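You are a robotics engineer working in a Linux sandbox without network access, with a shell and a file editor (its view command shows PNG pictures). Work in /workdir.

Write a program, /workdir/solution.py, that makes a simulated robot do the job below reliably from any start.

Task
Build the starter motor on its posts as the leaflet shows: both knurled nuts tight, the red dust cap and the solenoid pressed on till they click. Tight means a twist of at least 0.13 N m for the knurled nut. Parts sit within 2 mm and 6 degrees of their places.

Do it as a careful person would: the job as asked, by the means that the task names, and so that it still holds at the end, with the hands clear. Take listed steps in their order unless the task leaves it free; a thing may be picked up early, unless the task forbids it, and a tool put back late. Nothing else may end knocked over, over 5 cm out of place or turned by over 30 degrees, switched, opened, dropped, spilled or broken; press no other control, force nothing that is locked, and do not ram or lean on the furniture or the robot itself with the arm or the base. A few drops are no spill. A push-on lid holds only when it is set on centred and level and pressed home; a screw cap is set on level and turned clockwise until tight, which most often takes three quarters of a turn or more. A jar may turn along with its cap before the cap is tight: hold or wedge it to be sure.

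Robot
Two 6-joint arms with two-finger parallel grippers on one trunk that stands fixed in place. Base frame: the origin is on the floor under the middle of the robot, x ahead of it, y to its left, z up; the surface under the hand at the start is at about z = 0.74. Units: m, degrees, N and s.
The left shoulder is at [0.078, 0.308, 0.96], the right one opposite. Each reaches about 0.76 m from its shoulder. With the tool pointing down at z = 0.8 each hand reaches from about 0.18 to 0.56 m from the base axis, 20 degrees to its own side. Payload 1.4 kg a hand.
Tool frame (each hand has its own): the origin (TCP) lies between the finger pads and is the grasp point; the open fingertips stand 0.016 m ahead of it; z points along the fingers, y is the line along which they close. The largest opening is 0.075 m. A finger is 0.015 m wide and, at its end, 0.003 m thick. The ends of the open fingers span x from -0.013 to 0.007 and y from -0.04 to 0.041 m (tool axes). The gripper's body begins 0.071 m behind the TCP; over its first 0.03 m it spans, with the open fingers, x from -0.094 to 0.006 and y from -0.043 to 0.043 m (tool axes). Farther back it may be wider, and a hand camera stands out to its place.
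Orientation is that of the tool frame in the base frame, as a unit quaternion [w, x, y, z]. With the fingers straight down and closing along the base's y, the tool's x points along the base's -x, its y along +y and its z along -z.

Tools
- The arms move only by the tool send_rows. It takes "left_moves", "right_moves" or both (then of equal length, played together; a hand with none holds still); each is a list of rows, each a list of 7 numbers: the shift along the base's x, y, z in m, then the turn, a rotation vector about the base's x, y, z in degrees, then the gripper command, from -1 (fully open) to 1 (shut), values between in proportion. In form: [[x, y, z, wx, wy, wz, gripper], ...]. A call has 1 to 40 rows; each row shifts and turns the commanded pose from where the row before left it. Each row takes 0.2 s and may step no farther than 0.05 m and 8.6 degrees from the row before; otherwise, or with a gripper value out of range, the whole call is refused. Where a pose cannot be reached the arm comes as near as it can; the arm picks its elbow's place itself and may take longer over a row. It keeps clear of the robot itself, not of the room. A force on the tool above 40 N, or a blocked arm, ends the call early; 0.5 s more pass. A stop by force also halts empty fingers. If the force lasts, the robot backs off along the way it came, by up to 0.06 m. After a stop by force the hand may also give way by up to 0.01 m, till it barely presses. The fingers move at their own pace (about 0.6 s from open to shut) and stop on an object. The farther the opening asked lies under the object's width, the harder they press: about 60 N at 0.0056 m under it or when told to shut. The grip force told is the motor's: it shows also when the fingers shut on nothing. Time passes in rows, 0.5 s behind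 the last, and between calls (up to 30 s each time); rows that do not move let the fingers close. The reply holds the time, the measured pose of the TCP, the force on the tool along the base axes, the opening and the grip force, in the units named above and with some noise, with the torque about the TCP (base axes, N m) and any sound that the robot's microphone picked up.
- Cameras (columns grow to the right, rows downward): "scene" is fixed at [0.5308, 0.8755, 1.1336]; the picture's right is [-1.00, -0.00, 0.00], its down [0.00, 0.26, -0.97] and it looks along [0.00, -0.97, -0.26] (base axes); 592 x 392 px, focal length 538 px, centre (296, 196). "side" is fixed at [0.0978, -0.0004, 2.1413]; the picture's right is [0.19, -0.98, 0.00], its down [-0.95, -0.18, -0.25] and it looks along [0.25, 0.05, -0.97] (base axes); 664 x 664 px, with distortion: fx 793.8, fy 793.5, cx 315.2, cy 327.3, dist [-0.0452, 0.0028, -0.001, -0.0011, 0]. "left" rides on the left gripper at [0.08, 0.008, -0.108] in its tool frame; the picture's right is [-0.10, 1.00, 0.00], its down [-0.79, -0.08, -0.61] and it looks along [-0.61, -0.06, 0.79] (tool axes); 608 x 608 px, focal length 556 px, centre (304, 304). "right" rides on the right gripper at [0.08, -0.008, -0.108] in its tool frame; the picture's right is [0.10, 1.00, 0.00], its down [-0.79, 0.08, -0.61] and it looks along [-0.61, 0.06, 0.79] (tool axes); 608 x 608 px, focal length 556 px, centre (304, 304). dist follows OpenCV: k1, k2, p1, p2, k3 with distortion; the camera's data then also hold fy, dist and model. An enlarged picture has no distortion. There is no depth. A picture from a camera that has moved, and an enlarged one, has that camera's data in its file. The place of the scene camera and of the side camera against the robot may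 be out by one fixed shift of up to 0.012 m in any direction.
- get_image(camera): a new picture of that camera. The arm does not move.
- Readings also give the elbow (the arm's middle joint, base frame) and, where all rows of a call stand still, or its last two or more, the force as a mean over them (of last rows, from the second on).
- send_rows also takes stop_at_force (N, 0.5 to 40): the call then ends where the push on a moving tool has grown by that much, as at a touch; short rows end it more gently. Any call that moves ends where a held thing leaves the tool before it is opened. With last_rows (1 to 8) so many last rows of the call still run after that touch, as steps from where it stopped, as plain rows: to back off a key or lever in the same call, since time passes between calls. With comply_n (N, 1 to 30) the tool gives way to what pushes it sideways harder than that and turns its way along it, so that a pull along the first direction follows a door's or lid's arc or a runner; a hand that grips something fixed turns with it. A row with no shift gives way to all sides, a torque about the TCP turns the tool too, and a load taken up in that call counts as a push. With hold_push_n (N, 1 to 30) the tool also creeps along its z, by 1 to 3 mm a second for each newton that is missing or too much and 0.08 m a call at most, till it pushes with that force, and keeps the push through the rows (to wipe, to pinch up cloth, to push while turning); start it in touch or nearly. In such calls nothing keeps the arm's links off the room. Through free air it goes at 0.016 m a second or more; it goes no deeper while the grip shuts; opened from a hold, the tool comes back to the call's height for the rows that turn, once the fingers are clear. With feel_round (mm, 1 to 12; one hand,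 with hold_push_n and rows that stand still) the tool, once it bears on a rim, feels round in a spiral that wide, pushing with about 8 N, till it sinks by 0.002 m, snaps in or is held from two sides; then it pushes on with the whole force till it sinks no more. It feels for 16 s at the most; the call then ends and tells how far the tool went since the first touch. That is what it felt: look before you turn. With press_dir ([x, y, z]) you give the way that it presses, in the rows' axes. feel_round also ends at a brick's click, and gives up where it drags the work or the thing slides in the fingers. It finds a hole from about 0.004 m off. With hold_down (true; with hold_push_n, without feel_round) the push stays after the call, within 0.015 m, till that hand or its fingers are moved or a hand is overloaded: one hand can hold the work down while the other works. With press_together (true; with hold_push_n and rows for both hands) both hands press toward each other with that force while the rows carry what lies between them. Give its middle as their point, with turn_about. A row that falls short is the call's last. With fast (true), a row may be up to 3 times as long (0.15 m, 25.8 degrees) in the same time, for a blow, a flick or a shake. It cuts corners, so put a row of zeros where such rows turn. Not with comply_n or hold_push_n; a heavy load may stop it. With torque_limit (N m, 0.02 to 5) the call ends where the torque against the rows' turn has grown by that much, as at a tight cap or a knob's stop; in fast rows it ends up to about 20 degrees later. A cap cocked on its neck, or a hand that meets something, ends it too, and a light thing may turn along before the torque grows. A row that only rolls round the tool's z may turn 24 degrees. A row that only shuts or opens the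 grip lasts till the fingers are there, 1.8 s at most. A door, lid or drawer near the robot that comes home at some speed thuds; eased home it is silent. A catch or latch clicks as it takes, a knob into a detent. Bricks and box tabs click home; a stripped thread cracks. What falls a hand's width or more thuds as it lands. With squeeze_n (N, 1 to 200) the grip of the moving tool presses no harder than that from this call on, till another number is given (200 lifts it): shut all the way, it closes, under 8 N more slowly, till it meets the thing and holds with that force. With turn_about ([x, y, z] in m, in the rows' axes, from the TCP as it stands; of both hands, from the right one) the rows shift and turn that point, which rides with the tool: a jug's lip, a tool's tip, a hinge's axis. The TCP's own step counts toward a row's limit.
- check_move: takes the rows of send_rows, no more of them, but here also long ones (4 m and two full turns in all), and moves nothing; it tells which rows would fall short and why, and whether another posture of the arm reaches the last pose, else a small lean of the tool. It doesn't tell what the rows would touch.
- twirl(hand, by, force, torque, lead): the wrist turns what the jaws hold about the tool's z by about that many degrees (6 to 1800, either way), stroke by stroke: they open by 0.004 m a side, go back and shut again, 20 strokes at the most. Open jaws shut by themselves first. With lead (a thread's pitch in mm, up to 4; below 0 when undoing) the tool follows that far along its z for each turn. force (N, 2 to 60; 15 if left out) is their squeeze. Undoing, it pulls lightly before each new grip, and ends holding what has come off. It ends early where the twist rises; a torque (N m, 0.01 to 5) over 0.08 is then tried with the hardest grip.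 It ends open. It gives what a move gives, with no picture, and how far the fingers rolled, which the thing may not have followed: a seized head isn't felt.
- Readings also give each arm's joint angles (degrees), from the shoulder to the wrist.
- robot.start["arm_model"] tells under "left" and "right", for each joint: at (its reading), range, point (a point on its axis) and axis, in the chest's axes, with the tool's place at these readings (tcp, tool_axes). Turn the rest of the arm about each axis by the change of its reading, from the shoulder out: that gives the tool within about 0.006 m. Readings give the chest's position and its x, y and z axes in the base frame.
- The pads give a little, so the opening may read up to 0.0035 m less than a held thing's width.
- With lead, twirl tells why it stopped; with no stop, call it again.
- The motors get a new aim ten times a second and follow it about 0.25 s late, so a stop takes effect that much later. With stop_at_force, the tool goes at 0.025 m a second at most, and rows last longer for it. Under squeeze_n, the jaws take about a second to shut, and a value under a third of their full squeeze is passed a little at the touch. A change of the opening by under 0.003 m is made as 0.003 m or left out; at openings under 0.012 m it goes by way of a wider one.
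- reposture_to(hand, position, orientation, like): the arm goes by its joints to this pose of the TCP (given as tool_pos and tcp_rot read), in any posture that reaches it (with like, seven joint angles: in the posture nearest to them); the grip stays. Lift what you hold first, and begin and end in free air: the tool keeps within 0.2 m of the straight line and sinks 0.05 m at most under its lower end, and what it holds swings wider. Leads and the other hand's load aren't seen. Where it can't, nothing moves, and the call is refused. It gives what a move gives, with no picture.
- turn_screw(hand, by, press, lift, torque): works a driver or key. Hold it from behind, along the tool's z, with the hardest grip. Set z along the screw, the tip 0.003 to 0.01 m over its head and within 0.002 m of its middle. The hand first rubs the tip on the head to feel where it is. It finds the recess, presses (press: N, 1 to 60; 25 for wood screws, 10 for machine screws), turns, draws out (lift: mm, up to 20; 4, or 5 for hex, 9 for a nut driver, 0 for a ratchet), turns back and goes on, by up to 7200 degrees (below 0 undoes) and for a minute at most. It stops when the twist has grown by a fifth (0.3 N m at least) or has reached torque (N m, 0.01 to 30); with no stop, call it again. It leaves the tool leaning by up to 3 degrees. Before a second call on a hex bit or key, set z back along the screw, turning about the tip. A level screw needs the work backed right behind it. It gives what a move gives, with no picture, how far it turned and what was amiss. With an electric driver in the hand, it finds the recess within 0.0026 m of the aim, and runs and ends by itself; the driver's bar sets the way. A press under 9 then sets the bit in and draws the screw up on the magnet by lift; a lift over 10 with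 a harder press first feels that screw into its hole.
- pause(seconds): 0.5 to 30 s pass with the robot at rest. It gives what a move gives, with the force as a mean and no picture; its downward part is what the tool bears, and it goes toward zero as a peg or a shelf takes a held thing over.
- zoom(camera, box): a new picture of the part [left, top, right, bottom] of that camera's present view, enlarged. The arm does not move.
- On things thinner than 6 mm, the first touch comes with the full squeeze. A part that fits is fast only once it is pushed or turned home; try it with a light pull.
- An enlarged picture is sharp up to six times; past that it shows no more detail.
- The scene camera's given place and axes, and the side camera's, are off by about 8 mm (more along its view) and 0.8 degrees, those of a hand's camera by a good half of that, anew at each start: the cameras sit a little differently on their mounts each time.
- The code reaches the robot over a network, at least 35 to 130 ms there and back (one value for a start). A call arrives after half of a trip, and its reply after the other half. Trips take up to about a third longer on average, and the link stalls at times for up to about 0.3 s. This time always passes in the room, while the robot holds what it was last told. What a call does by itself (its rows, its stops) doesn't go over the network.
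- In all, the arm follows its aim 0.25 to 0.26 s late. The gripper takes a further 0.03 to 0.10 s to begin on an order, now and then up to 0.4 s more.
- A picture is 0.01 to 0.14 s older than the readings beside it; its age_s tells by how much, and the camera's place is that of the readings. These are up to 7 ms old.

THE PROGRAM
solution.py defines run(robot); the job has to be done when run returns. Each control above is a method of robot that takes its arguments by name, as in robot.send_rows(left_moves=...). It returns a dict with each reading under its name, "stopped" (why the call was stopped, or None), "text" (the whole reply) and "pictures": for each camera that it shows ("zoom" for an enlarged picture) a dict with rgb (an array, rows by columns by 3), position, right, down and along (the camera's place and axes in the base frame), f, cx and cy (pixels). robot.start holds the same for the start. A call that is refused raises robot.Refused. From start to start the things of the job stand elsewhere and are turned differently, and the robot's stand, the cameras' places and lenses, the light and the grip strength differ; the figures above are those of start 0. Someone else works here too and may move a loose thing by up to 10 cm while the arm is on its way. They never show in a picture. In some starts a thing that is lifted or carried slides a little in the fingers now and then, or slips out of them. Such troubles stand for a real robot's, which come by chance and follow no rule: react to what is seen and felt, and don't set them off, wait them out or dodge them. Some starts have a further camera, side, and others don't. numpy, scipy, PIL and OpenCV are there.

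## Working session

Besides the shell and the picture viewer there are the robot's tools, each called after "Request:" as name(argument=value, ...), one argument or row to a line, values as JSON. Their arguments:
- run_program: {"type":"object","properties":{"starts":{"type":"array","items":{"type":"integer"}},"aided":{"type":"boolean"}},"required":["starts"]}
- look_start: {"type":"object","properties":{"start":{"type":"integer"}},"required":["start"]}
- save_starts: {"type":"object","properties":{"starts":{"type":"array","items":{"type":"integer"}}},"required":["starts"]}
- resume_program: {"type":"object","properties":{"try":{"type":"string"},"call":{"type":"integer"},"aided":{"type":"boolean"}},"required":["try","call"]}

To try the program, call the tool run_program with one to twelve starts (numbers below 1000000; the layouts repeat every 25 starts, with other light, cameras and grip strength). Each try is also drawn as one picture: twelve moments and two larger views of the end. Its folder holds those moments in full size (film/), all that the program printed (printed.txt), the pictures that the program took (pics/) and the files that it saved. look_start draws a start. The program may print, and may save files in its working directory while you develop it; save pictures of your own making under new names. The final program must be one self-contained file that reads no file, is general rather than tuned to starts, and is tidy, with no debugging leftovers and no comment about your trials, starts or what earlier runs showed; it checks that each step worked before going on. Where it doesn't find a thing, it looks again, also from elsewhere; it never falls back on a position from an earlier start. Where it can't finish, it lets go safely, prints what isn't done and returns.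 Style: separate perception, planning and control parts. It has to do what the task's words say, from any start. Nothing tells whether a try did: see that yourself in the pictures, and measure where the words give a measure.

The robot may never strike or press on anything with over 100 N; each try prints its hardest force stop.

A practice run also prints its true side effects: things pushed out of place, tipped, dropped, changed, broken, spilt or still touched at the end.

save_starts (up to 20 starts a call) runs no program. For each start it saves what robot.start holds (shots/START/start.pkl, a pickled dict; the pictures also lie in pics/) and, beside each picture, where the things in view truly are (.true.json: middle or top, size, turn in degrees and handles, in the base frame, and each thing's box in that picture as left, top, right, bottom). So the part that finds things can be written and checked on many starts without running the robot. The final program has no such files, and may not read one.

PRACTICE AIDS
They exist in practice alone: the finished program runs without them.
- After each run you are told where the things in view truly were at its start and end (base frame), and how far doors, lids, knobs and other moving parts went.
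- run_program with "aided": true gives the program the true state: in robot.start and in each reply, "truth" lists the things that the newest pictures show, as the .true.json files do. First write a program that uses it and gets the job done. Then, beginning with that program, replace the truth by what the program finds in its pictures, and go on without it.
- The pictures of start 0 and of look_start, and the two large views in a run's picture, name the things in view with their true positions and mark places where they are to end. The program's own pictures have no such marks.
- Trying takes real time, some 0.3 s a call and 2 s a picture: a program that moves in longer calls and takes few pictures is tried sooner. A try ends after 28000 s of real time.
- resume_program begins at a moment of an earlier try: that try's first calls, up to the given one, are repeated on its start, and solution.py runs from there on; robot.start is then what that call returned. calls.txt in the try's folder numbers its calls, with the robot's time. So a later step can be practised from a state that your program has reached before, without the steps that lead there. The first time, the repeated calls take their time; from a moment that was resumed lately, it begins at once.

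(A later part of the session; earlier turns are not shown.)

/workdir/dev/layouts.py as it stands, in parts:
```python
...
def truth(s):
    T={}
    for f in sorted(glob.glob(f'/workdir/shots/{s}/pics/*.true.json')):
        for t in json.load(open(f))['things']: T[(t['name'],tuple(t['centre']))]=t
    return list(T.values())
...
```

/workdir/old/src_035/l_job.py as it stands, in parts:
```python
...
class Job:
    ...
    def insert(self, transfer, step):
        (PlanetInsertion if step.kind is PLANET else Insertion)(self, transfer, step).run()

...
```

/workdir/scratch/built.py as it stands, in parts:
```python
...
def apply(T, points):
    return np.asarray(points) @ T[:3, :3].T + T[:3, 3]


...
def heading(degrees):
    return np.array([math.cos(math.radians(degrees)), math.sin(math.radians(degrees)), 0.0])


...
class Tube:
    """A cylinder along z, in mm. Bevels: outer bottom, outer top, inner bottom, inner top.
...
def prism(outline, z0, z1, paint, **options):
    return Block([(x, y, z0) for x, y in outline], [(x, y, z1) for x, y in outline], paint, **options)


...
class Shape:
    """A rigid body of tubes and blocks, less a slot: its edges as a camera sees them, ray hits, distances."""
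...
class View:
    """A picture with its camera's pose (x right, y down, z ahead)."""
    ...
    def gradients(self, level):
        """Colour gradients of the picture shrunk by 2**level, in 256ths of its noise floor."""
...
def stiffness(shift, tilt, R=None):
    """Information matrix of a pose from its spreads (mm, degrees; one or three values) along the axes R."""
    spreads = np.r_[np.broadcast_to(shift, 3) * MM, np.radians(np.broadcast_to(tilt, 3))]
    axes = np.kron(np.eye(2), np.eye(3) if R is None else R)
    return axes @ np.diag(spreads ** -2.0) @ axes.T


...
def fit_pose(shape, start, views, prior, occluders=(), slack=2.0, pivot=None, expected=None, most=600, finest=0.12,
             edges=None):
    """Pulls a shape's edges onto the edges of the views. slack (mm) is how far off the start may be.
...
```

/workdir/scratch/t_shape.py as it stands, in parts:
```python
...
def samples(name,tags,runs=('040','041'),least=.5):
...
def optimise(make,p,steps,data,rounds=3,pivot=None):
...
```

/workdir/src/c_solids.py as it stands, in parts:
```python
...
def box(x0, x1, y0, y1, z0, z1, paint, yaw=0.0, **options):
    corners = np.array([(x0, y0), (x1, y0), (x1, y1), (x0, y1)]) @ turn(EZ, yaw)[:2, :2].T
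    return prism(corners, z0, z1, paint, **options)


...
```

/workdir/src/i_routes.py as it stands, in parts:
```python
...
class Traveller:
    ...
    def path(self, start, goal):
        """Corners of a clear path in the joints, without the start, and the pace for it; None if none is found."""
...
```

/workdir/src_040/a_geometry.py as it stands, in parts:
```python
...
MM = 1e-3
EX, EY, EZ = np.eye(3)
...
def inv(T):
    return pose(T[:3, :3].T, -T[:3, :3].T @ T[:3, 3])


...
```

```bash
cd /workdir && cat > scratch/t_shape2.py <<'EOF'
from t_shape import *
View.gradients=functools.lru_cache(120)(View.gradients.__wrapped__)
def pick(name,n=(10,6,6)):
    data=samples(name,('load','locate','after'))
    return sum(([d for d in data if d[0]==t][:k] for t,k in zip(('load','locate','after'),n)),[])
which=sys.argv[1]
print('==',which)
if which=='carrier':
    data=pick('planet carrier',(14,8,10))
    def make(rs,bs,z0,z1,rd,bd,rp,pc,top,bp):
        return Shape([Tube(rs,0,z0,'steel',bevels=(bs,)),Tube(rd,z0,z1,'steel',bevels=(bd,bd))]+[Tube(rp,z1,top,'steel',bevels=(0,bp),at=heading(a)[:2]*pc) for a in THIRDS])
    p=optimise(make,dict(rs=5,bs=2,z0=54.9,z1=58.9,rd=19,bd=.6,rp=2.45,pc=13.5,top=67.2,bp=.6),dict(z0=.15,rd=.1,rp=.07,pc=.1,z1=.15,top=.15,bp=.15,bd=.1,rs=.07,bs=.3),data,pivot=EZ*.058)
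    for tag,views,T,occ,bench in data:
        if tag=='after':
            f=fit_pose(make(**p),T,views,stiffness(3,4),occ,.6,EZ*.058,most=700); print(f.scores,apply(inv(bench)@f.T,EZ*p['z1']*MM)/MM)
if which=='pinion':
    def make(r0,z0,r1,z1,r2,top,bore,b1,b2,bi): return Shape([Tube(r0,0,z0,'dark',bore,rough=1.2),Tube(r1,z0,z1,'brass',bore,(b1,b1)),Tube(r2,z1,top,'dark',bore,(0,b2,0,bi))])
    p=dict(r0=13,z0=14,r1=18,z1=34,r2=11,top=42,bore=5.3,b1=.4,b2=.3,bi=1.5); optimise(make,p,{k:.15 for k in p},pick('pinion drive'))
if which=='ring':
    def make(r,z0,bore,b0,bi,top,ri,bt,bti,rt,zt): return Shape([Tube(r,0,z0,'blue',bore,(b0,0,0,bi)),Tube(r,z0,top,'blue',ri,(0,bt,0,bti)),Tube(ri,z0,zt,'blue',rt,rough=.5)])
    p=dict(r=26,z0=3.2,bore=5.3,b0=1.2,bi=1.5,top=20,ri=22.2,bt=.4,bti=1,rt=21.4,zt=16); optimise(make,p,{k:.15 for k in p},pick('ring gear'))
if which=='brush':
    def make(r0,z0,bore,b0,r1,z1,b1,x0,x1,y,top,c0,cy,cz0,cz1): return Shape([Tube(r0,0,z0,'brown',bore,(b0,)),Tube(r1,z0,z1,'brown',bore,(b1,b1))]+[box(x0,x1,-y,y,z1,top,'gold',yaw=a) for a in QUARTERS]+[box(c0,x0,-cy,cy,cz0,cz1,'black',yaw=a) for a in QUARTERS])
    p=dict(r0=26,z0=3,bore=13.2,b0=1,r1=30,z1=5.3,b1=.3,x0=14.6,x1=23.6,y=5,top=14,c0=12.8,cy=3.7,cz0=7.5,cz1=13); optimise(make,p,{k:.15 for k in p},pick('brush plate'))
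if which=='armature':
    def make(r0,z0,r1,z1,r2,z2,r3,z3,z4,r5,z5,r6,top,b): return Shape([Tube(r0,0,z0,'dark',rough=.5),Tube(r1,z0,z1,'steel'),Tube(r2,z1,z2,'copper',rough=.5),Tube(r3,z2,z3,'dark',rough=.4),Tube(r2,z3,z4,'copper',rough=.5),Tube(r5,z4,z5,'copper',rough=.3),Tube(r6,z5,top,'steel',bevels=(0,b))])
    p=dict(r0=5.3,z0=9,r1=5,z1=24.5,r2=18.7,z2=32,r3=21.2,z3=64,z4=71,r5=12.3,z5=87,r6=4,top=102,b=1.2); optimise(make,p,{k:.2 for k in p},pick('armature'))
if which=='plunger':
    def make(r,z,b0,b1,r2,top,b2): return Shape([Tube(r,0,z,'steel',bevels=(b0,b1)),Tube(r2,z,top,'steel',bevels=(0,b2))])
    p=dict(r=11,z=34,b0=.5,b1=1.3,r2=4,top=45,b2=1.2); optimise(make,p,{k:.15 for k in p},pick('solenoid plunger'))
if which=='spring':
    def make(r,top,bore): return Shape([Tube(r,0,top,'dark',bore,rough=.3)])
    p=dict(r=6.2,top=20.6,bore=5); optimise(make,p,{k:.15 for k in p},pick('return spring'))
if which=='bracket':
    def make(r,z0,ri,z1,bore,r2,top,re,ze,be,y): return Shape([Tube(r,0,z0,'steel',ri,(.4,.3)),Tube(r,z0,z1,'steel',bore,(.3,.4)),Tube(r2,z1,top,'steel',bore,(0,.4))]+[Tube(re,ze,z1,'steel',be,(.3,.3),at=(k*STUD,0),notch=(90+90*k,40)) for k in(-1,1)]+[box(k*28,k*33,-y,y,ze,z1,'steel') for k in(-1,1)])
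    p=dict(r=30,z0=10,ri=26.5,z1=14,bore=4.26,r2=10,top=24,re=8,ze=7,be=3.4,y=6.5); optimise(make,p,{k:.15 for k in p},pick('end bracket'))
if which=='solenoid':
    def make(r,z0,bore,b,bi,r1,z1,b1,rn,z2,rt,top,x): return Shape([Tube(r,0,z0,'brass',bore,(b,b,bi)),Tube(r1,z0,z1,'black',0,(0,b1))]+[prism([heading(a)[:2]*rn+(k*x,0) for a in range(0,360,60)],z1,z2,'copper') for k in(-1,1)]+[Tube(rt,z2,top,'copper',at=(k*x,0)) for k in(-1,1)])
    p=dict(r=21,z0=48,bore=11.3,b=.4,bi=2,r1=20,z1=62,b1=1.8,rn=6.8,z2=65.5,rt=3.3,top=73,x=10); optimise(make,p,{k:.15 for k in p},pick('solenoid'))
EOF
cd scratch; (for w in carrier pinion ring brush; do python3 t_shape2.py $w; done > a.log 2>&1 &  for w in armature plunger spring bracket solenoid; do python3 t_shape2.py $w; done > b.log 2>&1; wait); grep -v "^[01] " a.log b.log | cut -d: -f2-
```

```text
== carrier
start 0.7449865914428163
2 0.7471 {'rs': 5, 'bs': 2, 'z0': 54.99, 'z1': 58.9, 'rd': 18.936, 'bd': 0.6, 'rp': 2.45, 'pc': 13.5, 'top': 67.2, 'bp': 0.6}
[0.78 0.87] [-0.1  -0.23 62.13]
[0.78 0.84] [-0.16 -0.24 62.11]
[0.73 0.81] [-0.28  0.09 62.2 ]
[0.76 0.77] [-0.03  0.15 62.13]
[0.77 0.77] [-0.11  0.01 62.26]
[0.78 0.86] [-0.16 -0.12 62.12]
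[0.78 0.85] [-0.06  0.35 62.12]
== pinion
start 0.7831466537048548
2 0.8285 {'r0': 12.82, 'z0': 14, 'r1': 18.006, 'z1': 34.3, 'r2': 10.946, 'top': 41.796, 'bore': 5.21, 'b1': 0.4, 'b2': 0.3, 'bi': 1.5}
== ring
start 0.725864985865761
2 0.8405 {'r': 26.06, 'z0': 4.34, 'bore': 5.15, 'b0': 0.57, 'bi': 1.65, 'top': 20.09, 'ri': 22.146, 'bt': 0.1, 'bti': 1.054, 'rt': 22.3, 'zt': 16}
== brush
start 0.692603563110067
2 0.7611 {'r0': 25.43, 'z0': 3.714, 'bore': 13.254, 'b0': 1.54, 'r1': 30.09, 'z1': 5.9, 'b1': 0.51, 'x0': 14.75, 'x1': 23.75, 'y': 5, 'top': 13.85, 'c0': 12.896, 'cy': 3.7, 'cz0': 7.254, 'cz1': 12.85}
== armature
start 0.6955409905011278
2 0.7056 {'r0': 5.1, 'z0': 8.76, 'r1': 5.2, 'z1': 24.3, 'r2': 18.7, 'z2': 32.2, 'r3': 21.32, 'z3': 64.32, 'z4': 71, 'r5': 12.42, 'z5': 87, 'r6': 4, 'top': 102, 'b': 1.248}
== plunger
start 0.7444473116747345
2 0.7785 {'r': 11, 'z': 34, 'b0': 1.046, 'b1': 1.3, 'r2': 3.85, 'top': 45, 'b2': 1.2}
== spring
start 0.7058108751105059
2 0.7408 {'r': 5.96, 'top': 20.6, 'bore': 5.054}
== bracket
start 0.7559798664617773
2 0.8124 {'r': 29.91, 'z0': 10, 'ri': 26.5, 'z1': 14, 'bore': 4.26, 'r2': 9.91, 'top': 24, 're': 7.94, 'ze': 7.99, 'be': 3.31, 'y': 6.5}
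== solenoid
start 0.7531765110055099
2 0.8099 {'r': 20.946, 'z0': 47.91, 'bore': 11.39, 'b': 0.304, 'bi': 2, 'r1': 19.964, 'z1': 62.036, 'b1': 1.986, 'rn': 6.41, 'z2': 65.8, 'rt': 3.39, 'top': 72.55, 'x': 10}
```

```bash
cd /workdir && python3 - <<'EOF'
import sys
sys.path.insert(0,'/workdir/dev')
import layouts,collections
d=collections.defaultdict(collections.Counter)
for s in range(25):
    for t in layouts.truth(s):
        if t['tilt']==0: d[t['name']][(tuple(t['size']),round(t['foot_top_z'][1]-t['foot_top_z'][0],3))]+=1
for k,v in d.items(): print(k,dict(v))
EOF
grep -n "outline" src/c_solids.py | head; cat >> scratch/t_shape2.py <<'EOF'
if which=='brush2':
    def make(r0,z0,bore,b0,r1,z1,b1,x0,x1,y,top,c0,cy,cz0,cz1): return Shape([Tube(r0,0,z0,'brown',bore,(b0,)),Tube(r1,z0,z1,'brown',bore,(b1,b1))]+[box(x0,x1,-y,y,z1,top,'gold',yaw=a) for a in QUARTERS]+[box(c0,x0,-cy,cy,cz0,cz1,'black',yaw=a) for a in QUARTERS])
    data=pick('brush plate',(13,13,10))
    for z0 in (3,4):
        p=dict(r0=26,z0=z0,bore=13.25,b0=1,r1=30,z1=z0+2,b1=.4,x0=14.75,x1=23.75,y=5,top=z0+10,c0=12.9,cy=3.7,cz0=z0+3.5,cz1=z0+9); p=optimise(make,p,{k:.15 for k in p},data,2)
    for tag,views,T,occ,bench in data:
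        if tag!='load':
            f=fit_pose(make(**p),T,views,stiffness(3,4),occ,.6,most=700); print(tag,f.scores,apply(inv(bench)@f.T,EZ*p['z1']*MM)[2]/MM)
if which=='ring2':
    data=pick('ring gear',(13,13,10))
    def make(r,z0,bore,b0,bi,top,ri,bt,bti): return Shape([Tube(r,0,z0,'blue',bore,(b0,0,0,bi)),Tube(r,z0,top,'blue',ri,(0,bt,0,bti)),Tube(ri,z0,16,'blue',21.4,outline=False)])
    p=dict(r=26,z0=4,bore=5.2,b0=.6,bi=1.5,top=20,ri=22.2,bt=.2,bti=1); optimise(make,p,{k:.15 for k in p},data,2)
    def make(r,z0,bore,b0,bi,top,ri,bt,bti): return Shape([Tube(r,0,z0,'blue',bore,(b0,0,0,bi)),Tube(r,z0,top,'blue',ri,(0,bt,0,bti))])
    optimise(make,p,{k:.15 for k in p},data,2)
EOF
cd scratch; python3 t_shape2.py brush2 > a.log 2>&1 & cd /workdir/scratch; python3 t_shape2.py ring2; wait; cat a.log
```

```text
shift fork {((0.063, 0.03, 0.016), 0.016): 18}
ring gear {((0.052, 0.052, 0.02), 0.02): 18}
planet carrier {((0.037, 0.037, 0.067), 0.067): 23}
planet gear {((0.016, 0.016, 0.008), 0.008): 71}
gear cover plate {((0.052, 0.052, 0.013), 0.013): 20}
starter armature {((0.042, 0.042, 0.102), 0.102): 25}
brush plate {((0.06, 0.06, 0.014), 0.014): 25}
end bracket {((0.06, 0.092, 0.024), 0.024): 20}
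solenoid plunger {((0.022, 0.022, 0.045), 0.045): 23}
return spring {((0.013, 0.013, 0.022), 0.022): 23}
knurled nut {((0.018, 0.018, 0.012), 0.012): 45}
pinion drive {((0.036, 0.036, 0.042), 0.042): 21, ((0.036, 0.036, 0.042), 0.043): 1}
field frame {((0.06, 0.06, 0.08), 0.08): 12}
dust cap {((0.026, 0.026, 0.012), 0.012): 1}
13:    def __init__(self, r, z0, z1, paint, bore=0.0, bevels=(), at=(0.0, 0.0), rough=0.0, notch=(0, 0), outline=True):
16:        self.at, self.paint, self.rough, self.outline = np.array(at) * MM, paint, rough * MM, outline
63:    """A convex solid between two matching outlines, in mm."""
65:    def __init__(self, bottom, top, paint, outline=True):
67:        self.paint, self.outline = paint, outline
71:        return Block(apply(T, self.bottom) / MM, apply(T, self.top) / MM, self.paint, self.outline)
101:        outline = np.array([root, tip, (tip[0], -tip[1]), (root[0], -root[1])]) @ turn(EZ, yaw)[:2, :2].T
102:        super().__init__(*([(x, y, z) for x, y in outline] for z in (0, height)), paint)
116:    outline = True
141:def prism(outline, z0, z1, paint, **options):
== ring2
start 0.8850722835743317
0 0.8931 {'r': 26.15, 'z0': 3.85, 'bore': 5.2, 'b0': 0.6, 'bi': 1.65, 'top': 20, 'ri': 22.2, 'bt': 0.05, 'bti': 1}
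1 0.9027 {'r': 26.06, 'z0': 3.67, 'bore': 5.2, 'b0': 0.6, 'bi': 1.65, 'top': 20, 'ri': 22.2, 'bt': 0.05, 'bti': 1}
start 0.8440923838403862
0 0.8511 {'r': 26.15, 'z0': 3.85, 'bore': 5.2, 'b0': 0.6, 'bi': 1.65, 'top': 20, 'ri': 22.2, 'bt': 0.05, 'bti': 1}
1 0.8592 {'r': 26.06, 'z0': 3.94, 'bore': 5.2, 'b0': 0.6, 'bi': 1.56, 'top': 20, 'ri': 22.2, 'bt': 0.05, 'bti': 1}
== brush2
start 0.7438755321987561
0 0.7597 {'r0': 25.7, 'z0': 3.3, 'bore': 13.25, 'b0': 1, 'r1': 30, 'z1': 5.15, 'b1': 0.4, 'x0': 14.75, 'x1': 23.75, 'y': 5, 'top': 13.15, 'c0': 12.9, 'cy': 3.7, 'cz0': 6.5, 'cz1': 12.15}
1 0.7634 {'r0': 25.7, 'z0': 3.3, 'bore': 13.25, 'b0': 1, 'r1': 30, 'z1': 5.15, 'b1': 0.4, 'x0': 14.66, 'x1': 23.66, 'y': 5, 'top': 13.15, 'c0': 12.9, 'cy': 3.79, 'cz0': 6.5, 'cz1': 12.15}
start 0.7608669217751375
0 0.7745 {'r0': 26.75, 'z0': 4, 'bore': 13.25, 'b0': 1, 'r1': 30, 'z1': 6, 'b1': 0.4, 'x0': 14.75, 'x1': 23.75, 'y': 5, 'top': 14, 'c0': 12.9, 'cy': 3.85, 'cz0': 7.5, 'cz1': 13}
1 0.7756 {'r0': 26.75, 'z0': 4, 'bore': 13.25, 'b0': 1, 'r1': 30.09, 'z1': 6, 'b1': 0.4, 'x0': 14.75, 'x1': 23.75, 'y': 5, 'top': 14, 'c0': 12.9, 'cy': 3.76, 'cz0': 7.5, 'cz1': 13}
locate [0.82] 5.323320804167663
locate [0.82] 4.972145605137714
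locate [0.84] 4.783454338783153
locate [0.8] 4.338651518919915
locate [0.79] 4.982297338639227
locate [0.82] 5.205505682727704
locate [0.82] 4.835251687335768
locate [0.82] 5.859683261671302
locate [0.78] 5.022772123345758
locate [0.83] 4.252054267621045
locate [0.8] 4.429639137140911
locate [0.76] 6.044903796348599
locate [0.8] 4.8749158757721744
after [0.82 0.8 ] 144.80272864151686
after [0.84 0.77] 144.74738567351753
after [0.82 0.82] 144.78553283841592
after [0.82 0.56] 144.53609613936536
after [0.79 0.77] 144.70881195580776
after [0.78 0.85] 144.72017679911104
after [0.84 0.75] 144.67203888132133
after [0.82 0.83] 144.74681267130208
after [0.74 0.81] 144.98000753637132
after [0.85 0.79] 144.78057035136365
```

```bash
cd /workdir && python3 scratch/t_pl.py 041 2>&1 | cut -c1-200 | head -60; cat scratch/rt_all.sh; head -30 scratch/t_route.py
```

```text
041_start112 
   l-30.0 e-0.2 shutdz -0.26 [h69.6 +1.7 r0.3 s0.5] [h69.8 +2.0 r0.8 s0.6] [h69.9 +2.1 r0.7 s0.5] [h69.8 +1.9 r1.0 s0.6] [h69.7 +1.8 r0.6 s0.6] [h69.6 +1.7 r0.3 s0.5] [h69.7 +1.6 r0.9 s0.5] [h69.7 +1.
   l-15.0 e-1.1 shutdz 0.91 [h69.7 +0.8 r0.1 s0.5] [h68.2 +-0.7 r0.3 s0.5] [h69.3 +0.4 r0.5 s0.5] AFTER AFTER 
   l-15.0 e-1.2 shutdz -0.44 [h67.3 +-0.2 r0.2 s0.5] AFTER
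041_start31 
   l-25.0 e-1.4 shutdz -0. [h69.4 +1.8 r0.8 s0.5] AFTER 
   l-15.0 e-1.8 shutdz 0.82 [h69.6 +0.3 r0.5 s0.2] [h69.5 +0.2 r0.4 s0.3] AFTER 
   r-25.0 e0.1 shutdz 0.5 [h67.9 +0.4 r0.3 s0.3] AFTER
041_start33 
   l-30.0 e0.1 shutdz -1.64 T:ed the planet gear 
   r-30.0 e-0.7 shutdz 0.51 [h70.2 +1.3 r0.8 s0.5] [h70.3 +1.5 r0.3 s0.5] [h70.3 +1.5 r1.0 s0.4] [h70.2 +1.4 r0.2 s0.5] [h70.1 +1.2 r0.2 s0.6] [h70.2 +1.4 r0.6 s0.5] [h70.1 +1.3 r0.5 s0.5] [h70.1 +1.3
   l-30.0 e-0.1 shutdz 0.07 [h69.6 +0.9 r0.4 s0.6] [h69.0 +0.2 r0.8 s0.4] AFTER 
   l-20.0 e-0.9 shutdz 0.19 [h68.6 +0.7 r0.2 s0.2] AFTER 
   r-25.0 e-1.0 e-1.0 shutdz 0.27 [h69.7 +1.1 r1.5 s0.5] [h69.8 +1.2 r0.2 s0.5] [h70.5 +2.0 r0.5 s0.6] [h70.1 +1.7 r0.5 s0.5] [h70.1 +1.6 r0.6 s0.5] [h71.0 +2.6 r0.4 s0.5] T: not catch its pin 
   r-25.0 [h69.5 +1.1 r0.9 s0.5] AFTER
041_start36 
   r-30.0 e0.5 shutdz -0.02 [h68.5 +1.0 r0.6 s0.4] AFTER 
   l-20.0 e-0.8 shutdz -0.47 [h66.4 +-1.2 r0.3 s0.1] AFTER 
   r-15.0 e-0.8 shutdz -0.25 [h69.5 +2.0 r0.6 s0.6] AFTER
041_start38 
   l-25.0 e-0.7 shutdz -0.08 [h69.2 +1.5 r0.4 s0.5] AFTER 
   l-15.0 e-2.1 shutdz 0.35 T:o deep in the hand 
   l-15.0 e-2.0 shutdz -0.31 [h68.5 +0.5 r0.5 s0.1] AFTER 
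   l-15.0 e-1.5 shutdz -0.2 [h67.4 +-0.5 r0.7 s0.0] AFTER
041_start39 
   l-25.0 e-0.2 shutdz 1.96 T:o deep in the hand 
   l-30.0 e-0.6 shutdz 1.6 [h70.4 +1.5 r0.7 s0.5] [h70.4 +1.5 r0.5 s0.5] [h70.3 +1.4 r0.6 s0.5] [h70.5 +1.6 r0.6 s0.5] [h70.2 +1.2 r0.5 s0.6] [h70.4 +1.5 r1.2 s0.5] [h70.5 +1.6 r0.4 s0.6] [h70.5 +1.5 
   l-30.0 [h70.2 +1.9 r0.6 s0.5] T: not catch its pin 
   l-30.0 e-0.7 shutdz -0.33 T: has met something 
   l-30.0 T:o deep in the hand
041_start41 
   l-25.0 e-0.9 shutdz -0.59 [h68.9 +1.2 r0.2 s0.5] AFTER 
   l-20.0 e-1.5 e-1.7 shutdz 0.32 [h69.9 +1.0 r0.7 s0.6] [h69.9 +1.1 r0.7 s0.5] [h69.3 +0.5 r0.4 s0.5] AFTER 
   r-25.0 e-0.7 shutdz 0.14 [h69.0 +1.5 r0.1 s0.5] AFTER
041_start42 
   l-25.0 e-1.4 shutdz 1.74 T:o deep in the hand 
   l-30.0 e-1.1 shutdz -0.34 [h69.4 +1.6 r0.7 s0.5] AFTER 
   l-30.0 e-0.8 e-0.9 shutdz -3.2 T:ed the planet gear
041_start43 
041_start44 
   l-30.0 e-0.1 shutdz 0.64 [h70.1 +1.0 r0.4 s0.2] [h70.1 +1.1 r0.6 s0.4] [h70.2 +1.2 r0.6 s0.5] [h70.3 +1.3 r0.4 s0.1] [h70.4 +1.3 r1.0 s0.5] [h70.8 +1.8 r1.1 s0.6] T: not catch its pin 
   l-30.0 [h70.4 +1.3 r1.5 s0.6] [h70.4 +1.4 r0.8 s0.5] [h70.3 +1.3 r0.4 s0.4] [h70.4 +1.4 r0.6 s0.3] [h70.3 +1.4 r0.1 s0.5] [h70.4 +1.5 r0.7 s0.5] [h70.5 +1.5 r0.7 s0.5] [h70.3 +1.4 r0.4 s0.5] [h70.5
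   l-30.0 e-0.4 shutdz 0.35 [h70.0 +1.0 r0.8 s0.5] [h70.0 +0.9 r0.5 s0.5] [h70.1 +1.2 r0.9 s0.1] [h69.8 +0.9 r0.6 s0.4] [h69.5 +0.5 r0.5 s0.6] AFTER 
   l-15.0 e-0.7 shutdz -0.58 [h68.1 +0.6 r0.7 s0.3] AFTER 
   l-15.0 e-1.2 shutdz 0.01 [h68.0 +-0.3 r0.2 s-0.0] AFTER
041_start47 
041_start48 
   l-25.0 e-1.2 shutdz -0.85 [h70.1 +2.6 r0.5 s0.5] [h66.9 +-0.6 r0.8 s0.2] AFTER 
   l-15.0 e-1.4 shutdz 0.55 [h68.5 +-0.2 r0.3 s0.1] AFTER 
   r-25.0 e-0.9 shutdz 0.21 [h68.7 +0.5 r0.6 s0.2] AFTER
export OMP_NUM_THREADS=1; python3 t_route.py ${1:-0 1 2 3 4 5} > a.txt 2>&1 & python3 t_route.py ${2:-6 7 9 10 14 15} > b.txt 2>&1; wait; cat a.txt b.txt
"""plans all steps on surveyed worlds: t_route.py S[:kind] ..."""
import sys; sys.path.insert(0,'/workdir/dev')
import os; os.chdir('/workdir/scratch')
from devjob import *
def load(s):
    if os.path.exists(f'w{s}.pkl'): return restore(f'w{s}.pkl').world
    job=restore(f'survey{s}.pkl'); d=pickle.load(open(f'world{s}.pkl','rb')); w=job.world; w.leaflet=d['leaflet']; w.loose=[Thing(BYNAME[n],T) for n,T in d['things']]; return w
def upto(w,kind):
    for st in STEPS:
        if st.kind is kind: return st,next(t for t in w.loose if t.kind is kind)
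        w.loose.remove(next(t for t in w.loose if t.kind is st.kind)); w.built.append(Thing(st.kind,seat_pose(st)))
if __name__=='__main__':
  for s in sys.argv[1:]:
    s,_,only=s.partition(':'); w=load(int(s)); out=[]; t00=time.time()
    for st in STEPS:
        th=next((t for t in w.loose if t.kind is st.kind),None); t0=time.time()
        if th is not None:
            txt=st.kind.name.split()[-1 if st.kind in(CARRIER,FRAME,BRACKET,NUT,PLUNGER,SPRING,FORK,CAP) else 0][:5]+'(%d,%d t%.0f):'%(*th.middle[:2]/MM,angle_between(th.T[:3,2],EZ)); n=0
            while n<5 and only in st.kind.name:
                tr,cost=next_transfer(Site(Setting(w,th),th.T),st); n+=1
                if not tr:
                    tr=clearing_move(w,th,st)
                    if not tr: txt+='NONE'; break
                    r=tr.target.thing; r.T=come_to_rest(w,r.kind,tr.target.T); txt+='[%s %s%.1f to %s t%.0f]*'%(r.kind.name,tr.hand[0],tr.cost,(r.middle[:2]/MM).round(),angle_between(r.T[:3,2],EZ)); continue
                txt+='%s%.1f'%(tr.hand[0],tr.cost)+'*'*(tr.source.grips is not grips_of(st.kind))
                if tr.target.step: break
                th.T=come_to_rest(w,th.kind,tr.target.T); txt+='>'
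            if n and (n>1+(st.kind is PLANET) or not tr or tr.cost>4+2*(st.kind is PLANET) or only or '*' in txt): out.append(txt+' %.0fs'%(time.time()-t0))
            w.loose.remove(th)
        w.built.append(Thing(st.kind,seat_pose(st)))
```

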